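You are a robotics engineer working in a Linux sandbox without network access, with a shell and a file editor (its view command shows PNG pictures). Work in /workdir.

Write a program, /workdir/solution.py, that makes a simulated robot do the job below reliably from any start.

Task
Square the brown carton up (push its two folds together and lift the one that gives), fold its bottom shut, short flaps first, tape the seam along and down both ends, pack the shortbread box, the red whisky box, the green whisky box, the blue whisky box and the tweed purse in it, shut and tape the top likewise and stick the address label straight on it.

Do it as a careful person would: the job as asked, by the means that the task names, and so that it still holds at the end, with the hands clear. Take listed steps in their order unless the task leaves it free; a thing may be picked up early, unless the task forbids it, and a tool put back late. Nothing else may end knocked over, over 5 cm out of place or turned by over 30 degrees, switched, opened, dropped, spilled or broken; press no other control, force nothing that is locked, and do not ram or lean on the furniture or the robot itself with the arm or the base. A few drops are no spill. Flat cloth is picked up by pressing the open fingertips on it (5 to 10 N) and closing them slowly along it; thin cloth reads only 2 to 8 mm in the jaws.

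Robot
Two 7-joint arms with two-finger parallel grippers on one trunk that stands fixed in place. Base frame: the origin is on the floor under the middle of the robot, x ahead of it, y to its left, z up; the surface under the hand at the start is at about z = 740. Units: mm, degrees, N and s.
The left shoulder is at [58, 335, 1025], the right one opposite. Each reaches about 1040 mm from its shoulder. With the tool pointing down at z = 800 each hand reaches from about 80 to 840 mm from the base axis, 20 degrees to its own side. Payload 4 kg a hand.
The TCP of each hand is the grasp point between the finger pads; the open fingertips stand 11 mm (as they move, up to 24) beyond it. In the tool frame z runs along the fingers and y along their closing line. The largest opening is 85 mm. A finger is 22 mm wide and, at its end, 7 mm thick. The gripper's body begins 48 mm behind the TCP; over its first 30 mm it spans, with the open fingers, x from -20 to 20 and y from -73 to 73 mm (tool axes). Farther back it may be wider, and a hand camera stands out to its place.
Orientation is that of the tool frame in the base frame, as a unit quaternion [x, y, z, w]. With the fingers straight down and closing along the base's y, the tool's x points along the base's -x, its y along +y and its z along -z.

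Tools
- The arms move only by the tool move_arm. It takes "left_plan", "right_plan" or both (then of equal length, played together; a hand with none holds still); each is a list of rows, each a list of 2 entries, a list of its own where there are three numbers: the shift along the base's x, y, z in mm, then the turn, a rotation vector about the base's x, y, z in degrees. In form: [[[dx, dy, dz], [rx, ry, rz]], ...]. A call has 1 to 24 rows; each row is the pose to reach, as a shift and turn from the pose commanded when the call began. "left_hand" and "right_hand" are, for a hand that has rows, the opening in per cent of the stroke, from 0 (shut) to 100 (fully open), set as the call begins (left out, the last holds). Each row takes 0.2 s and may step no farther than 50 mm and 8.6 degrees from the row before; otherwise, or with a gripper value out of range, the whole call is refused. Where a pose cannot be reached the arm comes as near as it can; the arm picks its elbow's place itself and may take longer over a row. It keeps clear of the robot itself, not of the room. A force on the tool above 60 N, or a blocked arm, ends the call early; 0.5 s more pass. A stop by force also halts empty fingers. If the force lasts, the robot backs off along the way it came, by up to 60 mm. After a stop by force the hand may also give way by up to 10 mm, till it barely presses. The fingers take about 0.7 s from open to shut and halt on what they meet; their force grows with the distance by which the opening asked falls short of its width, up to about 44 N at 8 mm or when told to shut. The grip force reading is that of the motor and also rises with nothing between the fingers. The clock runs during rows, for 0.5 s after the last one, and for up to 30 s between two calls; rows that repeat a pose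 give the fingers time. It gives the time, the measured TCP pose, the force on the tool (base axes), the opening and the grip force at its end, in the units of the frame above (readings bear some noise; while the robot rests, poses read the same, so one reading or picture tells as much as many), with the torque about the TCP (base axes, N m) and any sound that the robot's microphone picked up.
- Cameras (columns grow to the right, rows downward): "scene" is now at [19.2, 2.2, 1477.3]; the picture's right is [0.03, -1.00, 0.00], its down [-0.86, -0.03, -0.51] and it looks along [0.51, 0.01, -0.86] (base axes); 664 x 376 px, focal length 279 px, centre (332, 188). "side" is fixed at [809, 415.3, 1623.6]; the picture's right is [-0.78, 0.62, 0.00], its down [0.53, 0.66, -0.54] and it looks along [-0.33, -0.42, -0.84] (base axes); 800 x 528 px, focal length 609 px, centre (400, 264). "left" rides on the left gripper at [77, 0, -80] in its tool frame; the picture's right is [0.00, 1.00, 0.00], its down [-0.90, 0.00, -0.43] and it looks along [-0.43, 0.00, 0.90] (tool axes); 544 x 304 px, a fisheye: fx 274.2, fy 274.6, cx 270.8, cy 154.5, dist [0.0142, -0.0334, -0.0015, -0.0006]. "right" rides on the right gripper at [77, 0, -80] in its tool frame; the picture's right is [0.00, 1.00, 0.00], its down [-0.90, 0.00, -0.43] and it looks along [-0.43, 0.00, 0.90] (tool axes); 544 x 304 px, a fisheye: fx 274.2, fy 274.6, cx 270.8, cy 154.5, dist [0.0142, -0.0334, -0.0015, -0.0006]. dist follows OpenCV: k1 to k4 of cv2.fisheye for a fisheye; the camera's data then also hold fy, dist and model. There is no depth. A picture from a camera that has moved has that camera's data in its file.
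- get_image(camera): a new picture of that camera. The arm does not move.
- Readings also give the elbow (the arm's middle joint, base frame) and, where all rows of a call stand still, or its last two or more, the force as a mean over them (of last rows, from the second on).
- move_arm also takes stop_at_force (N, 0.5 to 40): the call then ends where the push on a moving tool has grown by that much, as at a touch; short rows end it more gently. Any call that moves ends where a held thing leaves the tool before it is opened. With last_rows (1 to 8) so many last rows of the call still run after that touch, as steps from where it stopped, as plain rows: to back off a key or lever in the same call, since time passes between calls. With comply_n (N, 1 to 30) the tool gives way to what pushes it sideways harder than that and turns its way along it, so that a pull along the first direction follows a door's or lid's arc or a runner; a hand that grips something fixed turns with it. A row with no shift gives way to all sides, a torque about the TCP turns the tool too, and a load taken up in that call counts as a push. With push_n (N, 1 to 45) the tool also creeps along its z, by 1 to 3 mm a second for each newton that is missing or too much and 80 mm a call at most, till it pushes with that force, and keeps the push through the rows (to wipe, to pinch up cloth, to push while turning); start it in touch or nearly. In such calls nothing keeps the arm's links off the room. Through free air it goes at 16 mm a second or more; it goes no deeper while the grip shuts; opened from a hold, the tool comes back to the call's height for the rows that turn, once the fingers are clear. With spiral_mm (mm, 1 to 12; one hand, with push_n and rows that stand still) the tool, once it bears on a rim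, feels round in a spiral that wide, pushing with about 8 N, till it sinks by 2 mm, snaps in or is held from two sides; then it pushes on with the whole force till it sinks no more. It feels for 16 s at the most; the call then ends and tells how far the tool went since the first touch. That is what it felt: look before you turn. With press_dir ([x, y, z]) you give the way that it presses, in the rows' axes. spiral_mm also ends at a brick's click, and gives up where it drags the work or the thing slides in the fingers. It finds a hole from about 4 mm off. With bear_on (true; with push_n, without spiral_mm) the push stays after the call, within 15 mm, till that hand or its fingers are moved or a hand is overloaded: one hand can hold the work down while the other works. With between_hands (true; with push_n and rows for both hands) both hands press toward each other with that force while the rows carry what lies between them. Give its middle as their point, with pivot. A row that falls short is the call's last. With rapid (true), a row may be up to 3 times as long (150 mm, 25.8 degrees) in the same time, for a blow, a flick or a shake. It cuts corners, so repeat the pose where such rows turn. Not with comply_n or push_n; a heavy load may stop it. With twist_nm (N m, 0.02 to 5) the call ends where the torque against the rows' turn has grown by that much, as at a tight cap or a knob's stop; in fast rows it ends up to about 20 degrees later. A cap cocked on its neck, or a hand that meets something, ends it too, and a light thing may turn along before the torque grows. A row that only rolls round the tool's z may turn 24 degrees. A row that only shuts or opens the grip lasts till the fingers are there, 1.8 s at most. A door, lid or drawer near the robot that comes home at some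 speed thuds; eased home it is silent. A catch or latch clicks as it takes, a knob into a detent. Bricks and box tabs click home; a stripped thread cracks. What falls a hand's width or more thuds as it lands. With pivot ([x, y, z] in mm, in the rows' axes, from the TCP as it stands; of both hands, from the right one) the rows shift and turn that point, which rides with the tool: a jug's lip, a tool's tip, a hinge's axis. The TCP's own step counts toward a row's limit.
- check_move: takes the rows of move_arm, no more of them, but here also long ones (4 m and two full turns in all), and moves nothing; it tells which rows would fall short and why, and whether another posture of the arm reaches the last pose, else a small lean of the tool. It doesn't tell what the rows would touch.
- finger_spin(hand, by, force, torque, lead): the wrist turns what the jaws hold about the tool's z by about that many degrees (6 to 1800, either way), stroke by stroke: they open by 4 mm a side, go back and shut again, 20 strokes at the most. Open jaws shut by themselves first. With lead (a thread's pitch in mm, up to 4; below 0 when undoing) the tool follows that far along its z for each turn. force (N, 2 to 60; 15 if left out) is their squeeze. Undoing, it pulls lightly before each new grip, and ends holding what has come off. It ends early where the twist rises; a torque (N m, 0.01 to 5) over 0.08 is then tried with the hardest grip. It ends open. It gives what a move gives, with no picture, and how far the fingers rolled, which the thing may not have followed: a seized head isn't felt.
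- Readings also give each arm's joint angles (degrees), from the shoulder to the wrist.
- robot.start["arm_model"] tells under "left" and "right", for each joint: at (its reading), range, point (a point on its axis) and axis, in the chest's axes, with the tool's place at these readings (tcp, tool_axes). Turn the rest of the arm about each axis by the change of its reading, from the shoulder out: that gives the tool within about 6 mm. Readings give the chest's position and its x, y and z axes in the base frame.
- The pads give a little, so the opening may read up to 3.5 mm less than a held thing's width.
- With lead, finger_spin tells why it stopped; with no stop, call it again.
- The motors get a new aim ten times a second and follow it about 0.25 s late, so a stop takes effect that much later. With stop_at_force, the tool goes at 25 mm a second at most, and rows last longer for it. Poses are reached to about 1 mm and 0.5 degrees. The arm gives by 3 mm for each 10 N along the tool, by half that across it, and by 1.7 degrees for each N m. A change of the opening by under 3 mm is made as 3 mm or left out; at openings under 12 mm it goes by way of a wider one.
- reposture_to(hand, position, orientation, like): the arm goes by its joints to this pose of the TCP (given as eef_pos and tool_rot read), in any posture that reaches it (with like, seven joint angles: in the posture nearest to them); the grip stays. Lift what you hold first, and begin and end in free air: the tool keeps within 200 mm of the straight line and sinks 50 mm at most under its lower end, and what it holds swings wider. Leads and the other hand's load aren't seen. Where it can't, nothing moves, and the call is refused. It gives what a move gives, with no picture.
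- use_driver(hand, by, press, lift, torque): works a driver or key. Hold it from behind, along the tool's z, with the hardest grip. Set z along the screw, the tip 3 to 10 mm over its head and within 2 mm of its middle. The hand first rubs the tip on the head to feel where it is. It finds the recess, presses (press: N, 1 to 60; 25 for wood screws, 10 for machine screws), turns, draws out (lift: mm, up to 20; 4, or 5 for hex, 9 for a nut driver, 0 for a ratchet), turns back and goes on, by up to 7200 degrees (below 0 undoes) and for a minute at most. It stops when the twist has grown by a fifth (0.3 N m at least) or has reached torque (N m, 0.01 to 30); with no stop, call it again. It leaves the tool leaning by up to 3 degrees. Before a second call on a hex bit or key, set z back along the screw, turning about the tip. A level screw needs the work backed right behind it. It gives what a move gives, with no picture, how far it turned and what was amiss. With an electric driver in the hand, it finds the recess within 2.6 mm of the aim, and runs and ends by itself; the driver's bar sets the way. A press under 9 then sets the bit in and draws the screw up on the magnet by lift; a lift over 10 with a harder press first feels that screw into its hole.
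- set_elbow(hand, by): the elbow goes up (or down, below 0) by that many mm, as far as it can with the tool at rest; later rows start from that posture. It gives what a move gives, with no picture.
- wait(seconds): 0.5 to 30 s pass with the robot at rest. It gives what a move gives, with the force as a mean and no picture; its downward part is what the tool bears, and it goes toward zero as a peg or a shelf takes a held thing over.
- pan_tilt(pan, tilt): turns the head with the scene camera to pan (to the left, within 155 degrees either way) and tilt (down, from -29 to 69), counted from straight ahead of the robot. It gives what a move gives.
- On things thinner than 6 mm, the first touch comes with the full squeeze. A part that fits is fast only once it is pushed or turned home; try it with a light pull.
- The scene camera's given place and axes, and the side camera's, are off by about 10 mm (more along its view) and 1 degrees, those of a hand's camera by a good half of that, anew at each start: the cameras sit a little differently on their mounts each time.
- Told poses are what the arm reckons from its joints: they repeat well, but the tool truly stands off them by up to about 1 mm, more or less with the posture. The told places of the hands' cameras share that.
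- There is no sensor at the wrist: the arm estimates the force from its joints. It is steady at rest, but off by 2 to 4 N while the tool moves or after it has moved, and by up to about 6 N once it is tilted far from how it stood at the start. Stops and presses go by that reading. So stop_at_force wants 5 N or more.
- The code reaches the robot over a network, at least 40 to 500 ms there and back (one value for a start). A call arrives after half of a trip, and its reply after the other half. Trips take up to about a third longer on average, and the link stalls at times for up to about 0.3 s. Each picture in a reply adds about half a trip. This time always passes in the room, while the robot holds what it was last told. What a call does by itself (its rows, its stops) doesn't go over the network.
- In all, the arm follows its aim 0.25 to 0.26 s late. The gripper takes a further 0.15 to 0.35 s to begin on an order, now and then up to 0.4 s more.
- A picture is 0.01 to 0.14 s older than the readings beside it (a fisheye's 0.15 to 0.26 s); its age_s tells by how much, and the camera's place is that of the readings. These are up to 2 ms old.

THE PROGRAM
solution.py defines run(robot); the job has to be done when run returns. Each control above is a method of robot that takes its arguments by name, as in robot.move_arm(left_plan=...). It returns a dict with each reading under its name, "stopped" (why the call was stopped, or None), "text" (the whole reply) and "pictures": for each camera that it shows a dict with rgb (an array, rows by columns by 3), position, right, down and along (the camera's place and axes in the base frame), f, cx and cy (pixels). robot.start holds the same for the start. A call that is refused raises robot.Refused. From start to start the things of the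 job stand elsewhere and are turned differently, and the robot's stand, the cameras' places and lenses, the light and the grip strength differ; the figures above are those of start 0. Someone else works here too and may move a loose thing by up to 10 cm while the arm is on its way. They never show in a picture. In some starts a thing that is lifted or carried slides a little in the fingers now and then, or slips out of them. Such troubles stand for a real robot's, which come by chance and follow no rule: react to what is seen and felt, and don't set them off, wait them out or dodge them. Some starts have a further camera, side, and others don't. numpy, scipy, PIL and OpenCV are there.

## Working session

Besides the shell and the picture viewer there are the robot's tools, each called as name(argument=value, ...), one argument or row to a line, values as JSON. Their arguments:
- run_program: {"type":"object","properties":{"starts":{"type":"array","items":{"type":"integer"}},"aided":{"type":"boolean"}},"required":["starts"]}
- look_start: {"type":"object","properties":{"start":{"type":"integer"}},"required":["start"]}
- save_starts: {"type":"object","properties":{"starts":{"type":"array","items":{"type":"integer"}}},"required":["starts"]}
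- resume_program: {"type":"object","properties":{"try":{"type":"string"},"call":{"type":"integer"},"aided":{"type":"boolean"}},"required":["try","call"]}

Start 0 reads:
time: 0.0
left_eef_pos: [490.9, 234.9, 1055.9]
left_tool_rot: [-0.001, 1.0, -0.001, 0.001]
left_ft_force: [0.0, 0.0, 0.0]
left_torque: [0.0, 0.0, 0.0]
left_grip_width: 85.2
left_gripper_force: 0.1
left_joint angles: [-19.4, 25.3, -49.1, 81.3, 19.0, 81.9, 150.2]
left_elbow: [223.0, 394.9, 1407.0]
right_eef_pos: [423.7, -179.1, 1068.6]
right_tool_rot: [0.001, 1.0, 0.0, 0.001]
right_ft_force: [0.0, 0.0, 0.0]
right_torque: [0.0, 0.0, 0.0]
right_grip_width: 85.2
right_gripper_force: 0.0
right_joint angles: [-17.4, 19.0, -54.9, 87.9, 15.7, 81.1, 141.5]
right_elbow: [184.1, -377.0, 1424.0]
chest position: [-0.1, 0.1, 1025.0]
chest axes: [[1.0, -0.0003, 0.0], [0.0003, 1.0, 0.0], [0.0, 0.0, 1.0]]
head pan, tilt: [1.7, 59.2]
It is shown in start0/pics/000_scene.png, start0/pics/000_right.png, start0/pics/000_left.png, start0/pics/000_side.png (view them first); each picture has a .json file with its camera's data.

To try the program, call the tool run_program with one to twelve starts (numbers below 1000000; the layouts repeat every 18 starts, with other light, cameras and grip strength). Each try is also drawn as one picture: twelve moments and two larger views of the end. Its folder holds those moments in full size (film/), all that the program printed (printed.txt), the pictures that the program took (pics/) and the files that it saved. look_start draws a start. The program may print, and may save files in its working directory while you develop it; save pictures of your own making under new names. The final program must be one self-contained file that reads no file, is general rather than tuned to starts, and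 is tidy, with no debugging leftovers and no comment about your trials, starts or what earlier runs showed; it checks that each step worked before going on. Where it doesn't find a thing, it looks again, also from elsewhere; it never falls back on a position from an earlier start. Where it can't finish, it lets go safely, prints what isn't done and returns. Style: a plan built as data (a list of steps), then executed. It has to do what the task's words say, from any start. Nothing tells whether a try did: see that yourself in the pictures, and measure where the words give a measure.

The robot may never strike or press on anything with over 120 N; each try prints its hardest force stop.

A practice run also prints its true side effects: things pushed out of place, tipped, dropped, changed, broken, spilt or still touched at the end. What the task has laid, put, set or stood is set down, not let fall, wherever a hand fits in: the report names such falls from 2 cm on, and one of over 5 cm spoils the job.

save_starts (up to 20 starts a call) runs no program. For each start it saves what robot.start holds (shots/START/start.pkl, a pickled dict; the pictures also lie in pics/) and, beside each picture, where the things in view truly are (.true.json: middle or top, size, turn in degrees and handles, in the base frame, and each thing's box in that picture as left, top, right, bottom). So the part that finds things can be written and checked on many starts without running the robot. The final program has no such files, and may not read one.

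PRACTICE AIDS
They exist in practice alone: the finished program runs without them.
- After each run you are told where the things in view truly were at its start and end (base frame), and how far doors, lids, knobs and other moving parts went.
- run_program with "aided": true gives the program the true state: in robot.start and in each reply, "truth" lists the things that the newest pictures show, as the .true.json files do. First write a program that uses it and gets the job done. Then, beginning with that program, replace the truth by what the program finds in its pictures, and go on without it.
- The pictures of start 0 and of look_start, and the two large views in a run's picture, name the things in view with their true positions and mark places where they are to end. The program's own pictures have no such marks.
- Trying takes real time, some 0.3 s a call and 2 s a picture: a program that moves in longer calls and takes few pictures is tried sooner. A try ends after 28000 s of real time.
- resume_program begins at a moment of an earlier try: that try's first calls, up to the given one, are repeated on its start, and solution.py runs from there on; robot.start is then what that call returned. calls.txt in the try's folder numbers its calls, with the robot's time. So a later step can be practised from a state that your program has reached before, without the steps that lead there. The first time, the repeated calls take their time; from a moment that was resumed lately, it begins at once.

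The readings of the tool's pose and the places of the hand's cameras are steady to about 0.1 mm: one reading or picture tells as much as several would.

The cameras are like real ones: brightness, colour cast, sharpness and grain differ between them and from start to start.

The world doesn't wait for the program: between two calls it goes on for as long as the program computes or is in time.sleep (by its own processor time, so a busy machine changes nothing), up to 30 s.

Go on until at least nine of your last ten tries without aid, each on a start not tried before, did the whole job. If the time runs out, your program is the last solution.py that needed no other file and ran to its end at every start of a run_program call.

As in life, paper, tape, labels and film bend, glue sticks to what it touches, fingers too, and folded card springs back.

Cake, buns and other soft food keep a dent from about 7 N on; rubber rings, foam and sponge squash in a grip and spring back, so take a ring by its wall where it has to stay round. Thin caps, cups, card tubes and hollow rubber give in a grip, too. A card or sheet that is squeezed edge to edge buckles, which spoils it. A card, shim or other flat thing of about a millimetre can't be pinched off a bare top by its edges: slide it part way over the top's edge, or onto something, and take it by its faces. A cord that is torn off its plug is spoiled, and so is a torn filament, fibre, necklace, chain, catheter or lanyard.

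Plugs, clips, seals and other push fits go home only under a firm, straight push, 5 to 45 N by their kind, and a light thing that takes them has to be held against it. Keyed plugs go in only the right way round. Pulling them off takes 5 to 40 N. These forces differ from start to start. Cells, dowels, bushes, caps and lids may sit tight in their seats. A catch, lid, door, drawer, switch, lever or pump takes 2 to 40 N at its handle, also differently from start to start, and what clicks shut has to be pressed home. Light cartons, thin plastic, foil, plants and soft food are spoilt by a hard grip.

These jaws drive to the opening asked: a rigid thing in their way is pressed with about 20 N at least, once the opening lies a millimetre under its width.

```bash
cd /workdir; ls -laR . | head -50; cat start0/pics/*.json; nproc; free -g; python3 -V; pip list 2>/dev/null
```

```text
.:
total 16
drwxr-xr-x  4 agent agent 4096 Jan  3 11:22 .
drwxr-xr-x 22 root  root  4096 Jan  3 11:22 ..
drwxr-xr-x  2 agent agent 4096 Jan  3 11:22 pics
drwxr-xr-x  3 agent agent 4096 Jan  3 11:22 start0

./pics:
total 8
drwxr-xr-x 2 agent agent 4096 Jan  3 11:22 .
drwxr-xr-x 4 agent agent 4096 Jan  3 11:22 ..

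./start0:
total 12
drwxr-xr-x 3 agent agent 4096 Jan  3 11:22 .
drwxr-xr-x 4 agent agent 4096 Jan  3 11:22 ..
drwxr-xr-x 2 agent agent 4096 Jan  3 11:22 pics

./start0/pics:
total 1536
drwxr-xr-x 2 agent agent   4096 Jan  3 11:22 .
drwxr-xr-x 3 agent agent   4096 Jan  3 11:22 ..
-rw-r--r-- 1 agent agent    272 Jan  1  1970 000_left.json
-rw-r--r-- 1 agent agent 245564 Jan  1  1970 000_left.png
-rw-r--r-- 1 agent agent    274 Jan  1  1970 000_right.json
-rw-r--r-- 1 agent agent 272586 Jan  1  1970 000_right.png
-rw-r--r-- 1 agent agent    190 Jan  1  1970 000_scene.json
-rw-r--r-- 1 agent agent 365475 Jan  1  1970 000_scene.png
-rw-r--r-- 1 agent agent    195 Jan  1  1970 000_side.json
-rw-r--r-- 1 agent agent 658256 Jan  1  1970 000_side.png
{"position": [414.2, 234.6, 1134.4], "right": [-0.0021, 1.0, -0.0025], "down": [0.9019, 0.003, 0.4319], "along": [0.4319, -0.0014, -0.9019], "f": 274.2, "cx": 270.8, "cy": 154.5, "fy": 274.6, "dist": [0.0142, -0.0334, -0.0015, -0.0006], "model": "fisheye", "age_s": 0.195}{"position": [346.5, -178.3, 1148.8], "right": [0.0008, 1.0, -0.0007], "down": [0.9017, -0.0004, 0.4322], "along": [0.4322, -0.0011, -0.9017], "f": 274.2, "cx": 270.8, "cy": 154.5, "fy": 274.6, "dist": [0.0142, -0.0334, -0.0015, -0.0006], "model": "fisheye", "age_s": 0.218}{"position": [19.2, 2.2, 1477.3], "right": [0.0291, -0.9996, 0.0], "down": [-0.8586, -0.025, -0.512], "along": [0.5117, 0.0149, -0.859], "f": 279.3, "cx": 332.0, "cy": 188.0, "age_s": 0.046}{"position": [809.0, 415.3, 1623.6], "right": [-0.7814, 0.6241, 0.0], "down": [0.5272, 0.6601, -0.535], "along": [-0.3339, -0.4181, -0.8448], "f": 609.3, "cx": 400.0, "cy": 264.0, "age_s": 0.113}2
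               total        used        free      shared  buff/cache   available
Mem:               3           0           3           0           0           3
Swap:              0           0           0
Python 3.13.15
```

View /workdir/start0/pics/000_scene.png

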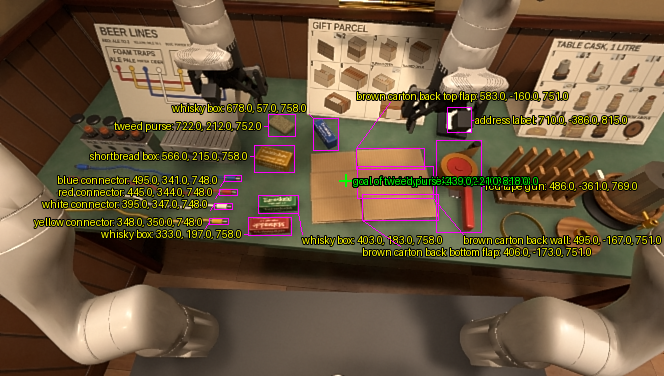

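View /workdir/start0/pics/000_side.png

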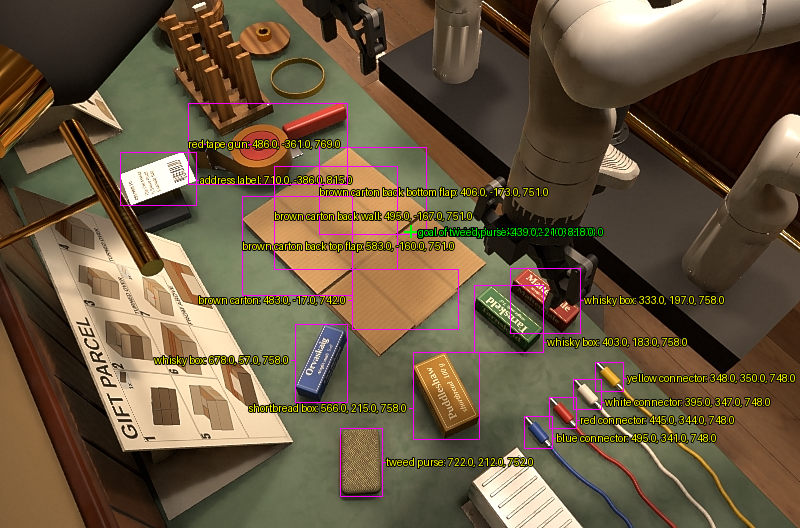

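View /workdir/start0/pics/000_left.png

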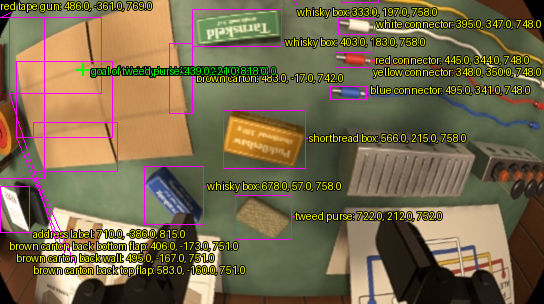

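View /workdir/start0/pics/000_right.png

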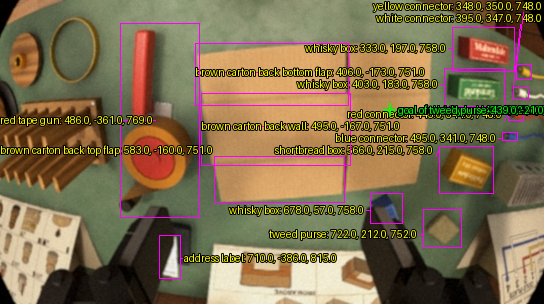

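save_starts(
  starts=[0,1,2,3,4,5,6,7,8,9,10,11,12,13,14,15,16,17],
)

```text
shots/0: start.pkl, pics/000_scene.true.json, pics/000_right.true.json, pics/000_left.true.json, pics/000_side.true.json
shots/1: start.pkl, pics/000_scene.true.json, pics/000_right.true.json, pics/000_left.true.json, pics/000_side.true.json
shots/2: start.pkl, pics/000_scene.true.json, pics/000_right.true.json, pics/000_left.true.json, pics/000_side.true.json
shots/3: start.pkl, pics/000_scene.true.json, pics/000_right.true.json, pics/000_left.true.json, pics/000_side.true.json
shots/4: start.pkl, pics/000_scene.true.json, pics/000_right.true.json, pics/000_left.true.json, pics/000_side.true.json
shots/5: start.pkl, pics/000_scene.true.json, pics/000_right.true.json, pics/000_left.true.json, pics/000_side.true.json
shots/6: start.pkl, pics/000_scene.true.json, pics/000_right.true.json, pics/000_left.true.json, pics/000_side.true.json
shots/7: start.pkl, pics/000_scene.true.json, pics/000_right.true.json, pics/000_left.true.json, pics/000_side.true.json
shots/8: start.pkl, pics/000_scene.true.json, pics/000_right.true.json, pics/000_left.true.json, pics/000_side.true.json
shots/9: start.pkl, pics/000_scene.true.json, pics/000_right.true.json, pics/000_left.true.json, pics/000_side.true.json
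shots/10: start.pkl, pics/000_scene.true.json, pics/000_right.true.json, pics/000_left.true.json, pics/000_side.true.json
shots/11: start.pkl, pics/000_scene.true.json, pics/000_right.true.json, pics/000_left.true.json, pics/000_side.true.json
shots/12: start.pkl, pics/000_scene.true.json, pics/000_right.true.json, pics/000_left.true.json, pics/000_side.true.json
shots/13: start.pkl, pics/000_scene.true.json, pics/000_right.true.json, pics/000_left.true.json, pics/000_side.true.json
shots/14: start.pkl, pics/000_scene.true.json, pics/000_right.true.json, pics/000_left.true.json, pics/000_side.true.json
shots/15: start.pkl, pics/000_scene.true.json, pics/000_right.true.json, pics/000_left.true.json, pics/000_side.true.json
shots/16: start.pkl, pics/000_scene.true.json, pics/000_right.true.json, pics/000_left.true.json, pics/000_side.true.json
shots/17: start.pkl, pics/000_scene.true.json, pics/000_right.true.json, pics/000_left.true.json, pics/000_side.true.json
```

```bash
cd /workdir; ls shots/0 shots/0/pics; cat shots/0/pics/000_scene.true.json; echo; cat shots/0/pics/000_side.true.json; python3 -c "
import pickle
d=pickle.load(open('shots/0/start.pkl','rb'))
for k,v in d.items():
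    if k=='pictures':
        for c,p in v.items(): print(c,{a:(b.shape if hasattr(b,'shape') else b) for a,b in p.items()})
    else: print(k,':',v)
"
```

```text
shots/0:
pics
start.pkl

shots/0/pics:
000_left.json
000_left.png
000_left.true.json
000_right.json
000_right.png
000_right.true.json
000_scene.json
000_scene.png
000_scene.true.json
000_side.json
000_side.png
000_side.true.json
{"time_s": 0.0, "things": [{"name": "brown carton", "centre": [483.0, -17.0, 742.0], "size": [220.0, 101.0, 4.0], "yaw": -86.0, "tilt": 0, "foot_top_z": [740.0, 743.0]}, {"name": "shortbread box", "centre": [566.0, 215.0, 758.0], "size": [110.0, 55.0, 36.0], "yaw": -105.0, "tilt": 0, "foot_top_z": [740.0, 776.0], "box": [254, 145, 294, 172]}, {"name": "brown carton inside", "top": [439.0, -21.0, 818.0], "size": [208.0, 138.0], "yaw": -86.0}, {"name": "whisky box", "centre": [333.0, 197.0, 758.0], "size": [110.0, 36.0, 36.0], "yaw": 94.0, "tilt": 0, "foot_top_z": [740.0, 776.0], "box": [248, 217, 291, 235]}, {"name": "whisky box", "centre": [403.0, 183.0, 758.0], "size": [110.0, 36.0, 36.0], "yaw": -85.0, "tilt": 0, "foot_top_z": [740.0, 776.0], "box": [258, 195, 298, 213]}, {"name": "whisky box", "centre": [678.0, 57.0, 758.0], "size": [110.0, 36.0, 36.0], "yaw": -149.0, "tilt": 0, "foot_top_z": [740.0, 776.0], "box": [313, 118, 338, 150]}, {"name": "tweed purse", "centre": [722.0, 212.0, 752.0], "size": [90.0, 56.0, 24.0], "yaw": 54.0, "tilt": 0, "foot_top_z": [740.0, 764.0], "box": [268, 114, 295, 136]}, {"name": "address label", "centre": [710.0, -386.0, 815.0], "size": [76.0, 114.0, 0.0], "yaw": -101.0, "tilt": 0, "foot_top_z": [814.0, 816.0], "box": [447, 107, 471, 132]}, {"name": "brown carton back bottom flap", "centre": [406.0, -173.0, 751.0], "handles": [[379.0, -211.0, 751.0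]], "moves": "turns", "axis": [0.08, -1.0, 0.0], "pivot": [444.0, -171.0, 751.0], "now": 0.0, "shut_open": [90.0, 0.0], "box": [362, 194, 438, 220]}, {"name": "brown carton back wall", "centre": [495.0, -167.0, 751.0], "moves": "turns", "axis": [-1.0, -0.08, 0.0], "pivot": [503.0, -276.0, 749.0], "now": 178.0, "shut_open": [90.0, 0.0], "box": [357, 166, 433, 198]}, {"name": "blue connector", "centre": [495.0, 341.0, 748.0], "size": [16.0, 16.0, 52.0], "yaw": 176.0, "tilt": 90, "foot_top_z": [738.0, 757.0], "box": [224, 175, 241, 181]}, {"name": "red connector", "centre": [445.0, 344.0, 748.0], "size": [16.0, 16.0, 52.0], "yaw": 176.0, "tilt": 90, "foot_top_z": [738.0, 757.0], "box": [219, 189, 237, 195]}, {"name": "white connector", "centre": [395.0, 347.0, 748.0], "size": [16.0, 16.0, 52.0], "yaw": 176.0, "tilt": 90, "foot_top_z": [738.0, 757.0], "box": [214, 203, 232, 209]}, {"name": "brown carton back top flap", "centre": [583.0, -160.0, 751.0], "handles": [[613.0, -158.0, 751.0]], "moves": "turns", "axis": [-0.08, 1.0, 0.0], "pivot": [545.0, -163.0, 751.0], "now": 0.0, "shut_open": [90.0, 0.0], "box": [356, 148, 424, 169]}, {"name": "yellow connector", "centre": [348.0, 350.0, 748.0], "size": [16.0, 16.0, 52.0], "yaw": 176.0, "tilt": 90, "foot_top_z": [738.0, 757.0], "box": [209, 218, 228, 224]}, {"name": "red tape gun", "centre": [486.0, -361.0, 769.0], "size": [307.0, 125.0, 58.0], "yaw": -9.0, "tilt": 0, "foot_top_z": [740.0, 798.0], "handles": [[391.0, -363.0, 769.0]], "box": [436, 140, 481, 232]}]}
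{"time_s": 0.0, "things": [{"name": "brown carton", "centre": [483.0, -17.0, 742.0], "size": [220.0, 101.0, 4.0], "yaw": -86.0, "tilt": 0, "foot_top_z": [740.0, 743.0], "box": [352, 269, 458, 329]}, {"name": "shortbread box", "centre": [566.0, 215.0, 758.0], "size": [110.0, 55.0, 36.0], "yaw": -105.0, "tilt": 0, "foot_top_z": [740.0, 776.0], "box": [413, 352, 479, 439]}, {"name": "brown carton inside", "top": [439.0, -21.0, 818.0], "size": [208.0, 138.0], "yaw": -86.0}, {"name": "whisky box", "centre": [333.0, 197.0, 758.0], "size": [110.0, 36.0, 36.0], "yaw": 94.0, "tilt": 0, "foot_top_z": [740.0, 776.0], "box": [510, 268, 580, 333]}, {"name": "whisky box", "centre": [403.0, 183.0, 758.0], "size": [110.0, 36.0, 36.0], "yaw": -85.0, "tilt": 0, "foot_top_z": [740.0, 776.0], "box": [474, 285, 543, 352]}, {"name": "whisky box", "centre": [678.0, 57.0, 758.0], "size": [110.0, 36.0, 36.0], "yaw": -149.0, "tilt": 0, "foot_top_z": [740.0, 776.0], "box": [295, 324, 347, 402]}, {"name": "tweed purse", "centre": [722.0, 212.0, 752.0], "size": [90.0, 56.0, 24.0], "yaw": 54.0, "tilt": 0, "foot_top_z": [740.0, 764.0], "box": [340, 428, 382, 496]}, {"name": "address label", "centre": [710.0, -386.0, 815.0], "size": [76.0, 114.0, 0.0], "yaw": -101.0, "tilt": 0, "foot_top_z": [814.0, 816.0], "box": [120, 152, 196, 205]}, {"name": "brown carton back bottom flap", "centre": [406.0, -173.0, 751.0], "handles": [[379.0, -211.0, 751.0]], "moves": "turns", "axis": [0.08, -1.0, 0.0], "pivot": [444.0, -171.0, 751.0], "now": 0.0, "shut_open": [90.0, 0.0], "box": [319, 147, 426, 234]}, {"name": "brown carton back wall", "centre": [495.0, -167.0, 751.0], "moves": "turns", "axis": [-1.0, -0.08, 0.0], "pivot": [503.0, -276.0, 749.0], "now": 178.0, "shut_open": [90.0, 0.0], "box": [274, 166, 397, 269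]}, {"name": "blue connector", "centre": [495.0, 341.0, 748.0], "size": [16.0, 16.0, 52.0], "yaw": 176.0, "tilt": 90, "foot_top_z": [738.0, 757.0], "box": [524, 416, 552, 448]}, {"name": "red connector", "centre": [445.0, 344.0, 748.0], "size": [16.0, 16.0, 52.0], "yaw": 176.0, "tilt": 90, "foot_top_z": [738.0, 757.0], "box": [549, 397, 576, 428]}, {"name": "white connector", "centre": [395.0, 347.0, 748.0], "size": [16.0, 16.0, 52.0], "yaw": 176.0, "tilt": 90, "foot_top_z": [738.0, 757.0], "box": [573, 379, 601, 409]}, {"name": "brown carton back top flap", "centre": [583.0, -160.0, 751.0], "handles": [[613.0, -158.0, 751.0]], "moves": "turns", "axis": [-0.08, 1.0, 0.0], "pivot": [545.0, -163.0, 751.0], "now": 0.0, "shut_open": [90.0, 0.0], "box": [242, 196, 352, 295]}, {"name": "yellow connector", "centre": [348.0, 350.0, 748.0], "size": [16.0, 16.0, 52.0], "yaw": 176.0, "tilt": 90, "foot_top_z": [738.0, 757.0], "box": [595, 362, 623, 391]}, {"name": "red tape gun", "centre": [486.0, -361.0, 769.0], "size": [307.0, 125.0, 58.0], "yaw": -9.0, "tilt": 0, "foot_top_z": [740.0, 798.0], "handles": [[391.0, -363.0, 769.0]], "box": [188, 103, 347, 184]}]}stopped : None
text : time: 0.0
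left_eef_pos: [490.9, 234.9, 1055.9]
left_tool_rot: [-0.001, 1.0, -0.001, 0.001]
left_ft_force: [0.0, 0.0, 0.0]
left_torque: [0.0, 0.0, 0.0]
left_grip_width: 85.2
left_gripper_force: 0.1
left_joint angles: [-19.4, 25.3, -49.1, 81.3, 19.0, 81.9, 150.2]
left_elbow: [223.0, 394.9, 1407.0]
right_eef_pos: [423.7, -179.1, 1068.6]
right_tool_rot: [0.001, 1.0, 0.0, 0.001]
right_ft_force: [0.0, 0.0, 0.0]
right_torque: [0.0, 0.0, 0.0]
right_grip_width: 85.2
right_gripper_force: 0.0
right_joint angles: [-17.4, 19.0, -54.9, 87.9, 15.7, 81.1, 141.5]
right_elbow: [184.1, -377.0, 1424.0]
chest position: [-0.1, 0.1, 1025.0]
chest axes: [[1.0, -0.0003, 0.0], [0.0003, 1.0, 0.0], [0.0, 0.0, 1.0]]
head pan, tilt: [1.7, 59.2]
time : 0.0
left_eef_pos : [490.9, 234.9, 1055.9]
left_tool_rot : [-0.001, 1.0, -0.001, 0.001]
left_ft_force : [0.0, 0.0, 0.0]
left_torque : [0.0, 0.0, 0.0]
left_grip_width : 85.2
left_gripper_force : 0.1
left_joint angles : [-19.4, 25.3, -49.1, 81.3, 19.0, 81.9, 150.2]
left_elbow : [223.0, 394.9, 1407.0]
right_eef_pos : [423.7, -179.1, 1068.6]
right_tool_rot : [0.001, 1.0, 0.0, 0.001]
right_ft_force : [0.0, 0.0, 0.0]
right_torque : [0.0, 0.0, 0.0]
right_grip_width : 85.2
right_gripper_force : 0.0
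right_joint angles : [-17.4, 19.0, -54.9, 87.9, 15.7, 81.1, 141.5]
right_elbow : [184.1, -377.0, 1424.0]
chest position : [-0.1, 0.1, 1025.0]
chest axes : [[1.0, -0.0003, 0.0], [0.0003, 1.0, 0.0], [0.0, 0.0, 1.0]]
head pan, tilt : [1.7, 59.2]
scene {'position': (3,), 'right': (3,), 'down': (3,), 'along': (3,), 'f': 279.3, 'cx': 332.0, 'cy': 188.0, 'age_s': 0.046, 'rgb': (376, 664, 3)}
right {'position': (3,), 'right': (3,), 'down': (3,), 'along': (3,), 'f': 274.2, 'cx': 270.8, 'cy': 154.5, 'fy': 274.6, 'dist': (4,), 'model': 'fisheye', 'age_s': 0.218, 'rgb': (304, 544, 3)}
left {'position': (3,), 'right': (3,), 'down': (3,), 'along': (3,), 'f': 274.2, 'cx': 270.8, 'cy': 154.5, 'fy': 274.6, 'dist': (4,), 'model': 'fisheye', 'age_s': 0.195, 'rgb': (304, 544, 3)}
side {'position': (3,), 'right': (3,), 'down': (3,), 'along': (3,), 'f': 609.3, 'cx': 400.0, 'cy': 264.0, 'age_s': 0.113, 'rgb': (528, 800, 3)}
arm_model : {'left': {'at': [-19.36, 25.3, -49.15, 81.31, 19.01, 81.85, 150.25], 'range': [[-175.0, 175.0], [-126.0, 126.0], [-175.0, 175.0], [2.0, 145.0], [-175.0, 175.0], [-117.0, 117.0], [-175.0, 175.0]], 'point': [[60.0, 330.0, -128.4], [58.2, 335.1, 0.0], [140.9, 370.9, 190.2], [223.0, 395.3, 382.5], [399.6, 287.8, 355.4], [490.7, 235.7, 340.6], [490.8, 235.3, 173.1]], 'axis': [[0.0, 0.0, -1.0], [-0.3315, 0.9434, 0.0], [0.4032, 0.1417, 0.9041], [0.4283, 0.8438, -0.3233], [0.8603, -0.4902, -0.1398], [0.495, 0.8689, -0.0008], [0.0013, -0.0016, -1.0]], 'slides': [False, False, False, False, False, False, False], 'tcp': [491.0, 235.0, 31.1], 'tool_axes': [[-1.0, -0.0014, -0.0013], [-0.0014, 1.0, -0.0016], [0.0013, -0.0016, -1.0]]}, 'right': {'at': [-17.44, 19.01, -54.92, 87.92, 15.69, 81.12, 141.5], 'range': [[-175.0, 175.0], [-126.0, 126.0], [-175.0, 175.0], [2.0, 145.0],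 [-175.0, 175.0], [-117.0, 117.0], [-175.0, 175.0]], 'point': [[60.0, -330.0, -128.4], [58.4, -335.1, 0.0], [121.9, -361.8, 198.9], [183.6, -377.3, 399.5], [341.4, -244.4, 369.4], [423.4, -179.2, 353.2], [423.5, -179.0, 185.7]], 'axis': [[0.0, 0.0, 1.0], [0.2998, 0.954, 0.0], [-0.3107, 0.0976, -0.9455], [-0.5659, 0.7802, 0.2666], [-0.7745, -0.6139, 0.1527], [-0.6213, 0.7836, -0.0008], [-0.0017, -0.0004, 1.0]], 'slides': [False, False, False, False, False, False, False], 'tcp': [423.8, -179.0, 43.7], 'tool_axes': [[-1.0, 0.0015, -0.0017], [0.0015, 1.0, 0.0004], [0.0017, 0.0004, -1.0]]}}
```

```bash
cd /workdir; mkdir -p v; python3 -c "
from PIL import Image
im=Image.open('shots/0/pics/000_side.png'); im.resize((1600,1056),Image.LANCZOS).save('v/a.png')
im=Image.open('shots/0/pics/000_scene.png'); im.resize((1992,1128),Image.LANCZOS).save('v/b.png')
ims=[Image.open(f'shots/{i}/pics/000_scene.png') for i in range(18)]
W=Image.new('RGB',(664*3,376*3))
for i in range(9): W.paste(ims[i],((i%3)*664,(i//3)*376))
W.save('v/c.png')
for i in range(9): W.paste(ims[i+9],((i%3)*664,(i//3)*376))
W.save('v/d.png')
"
```

```text
(no output)
```

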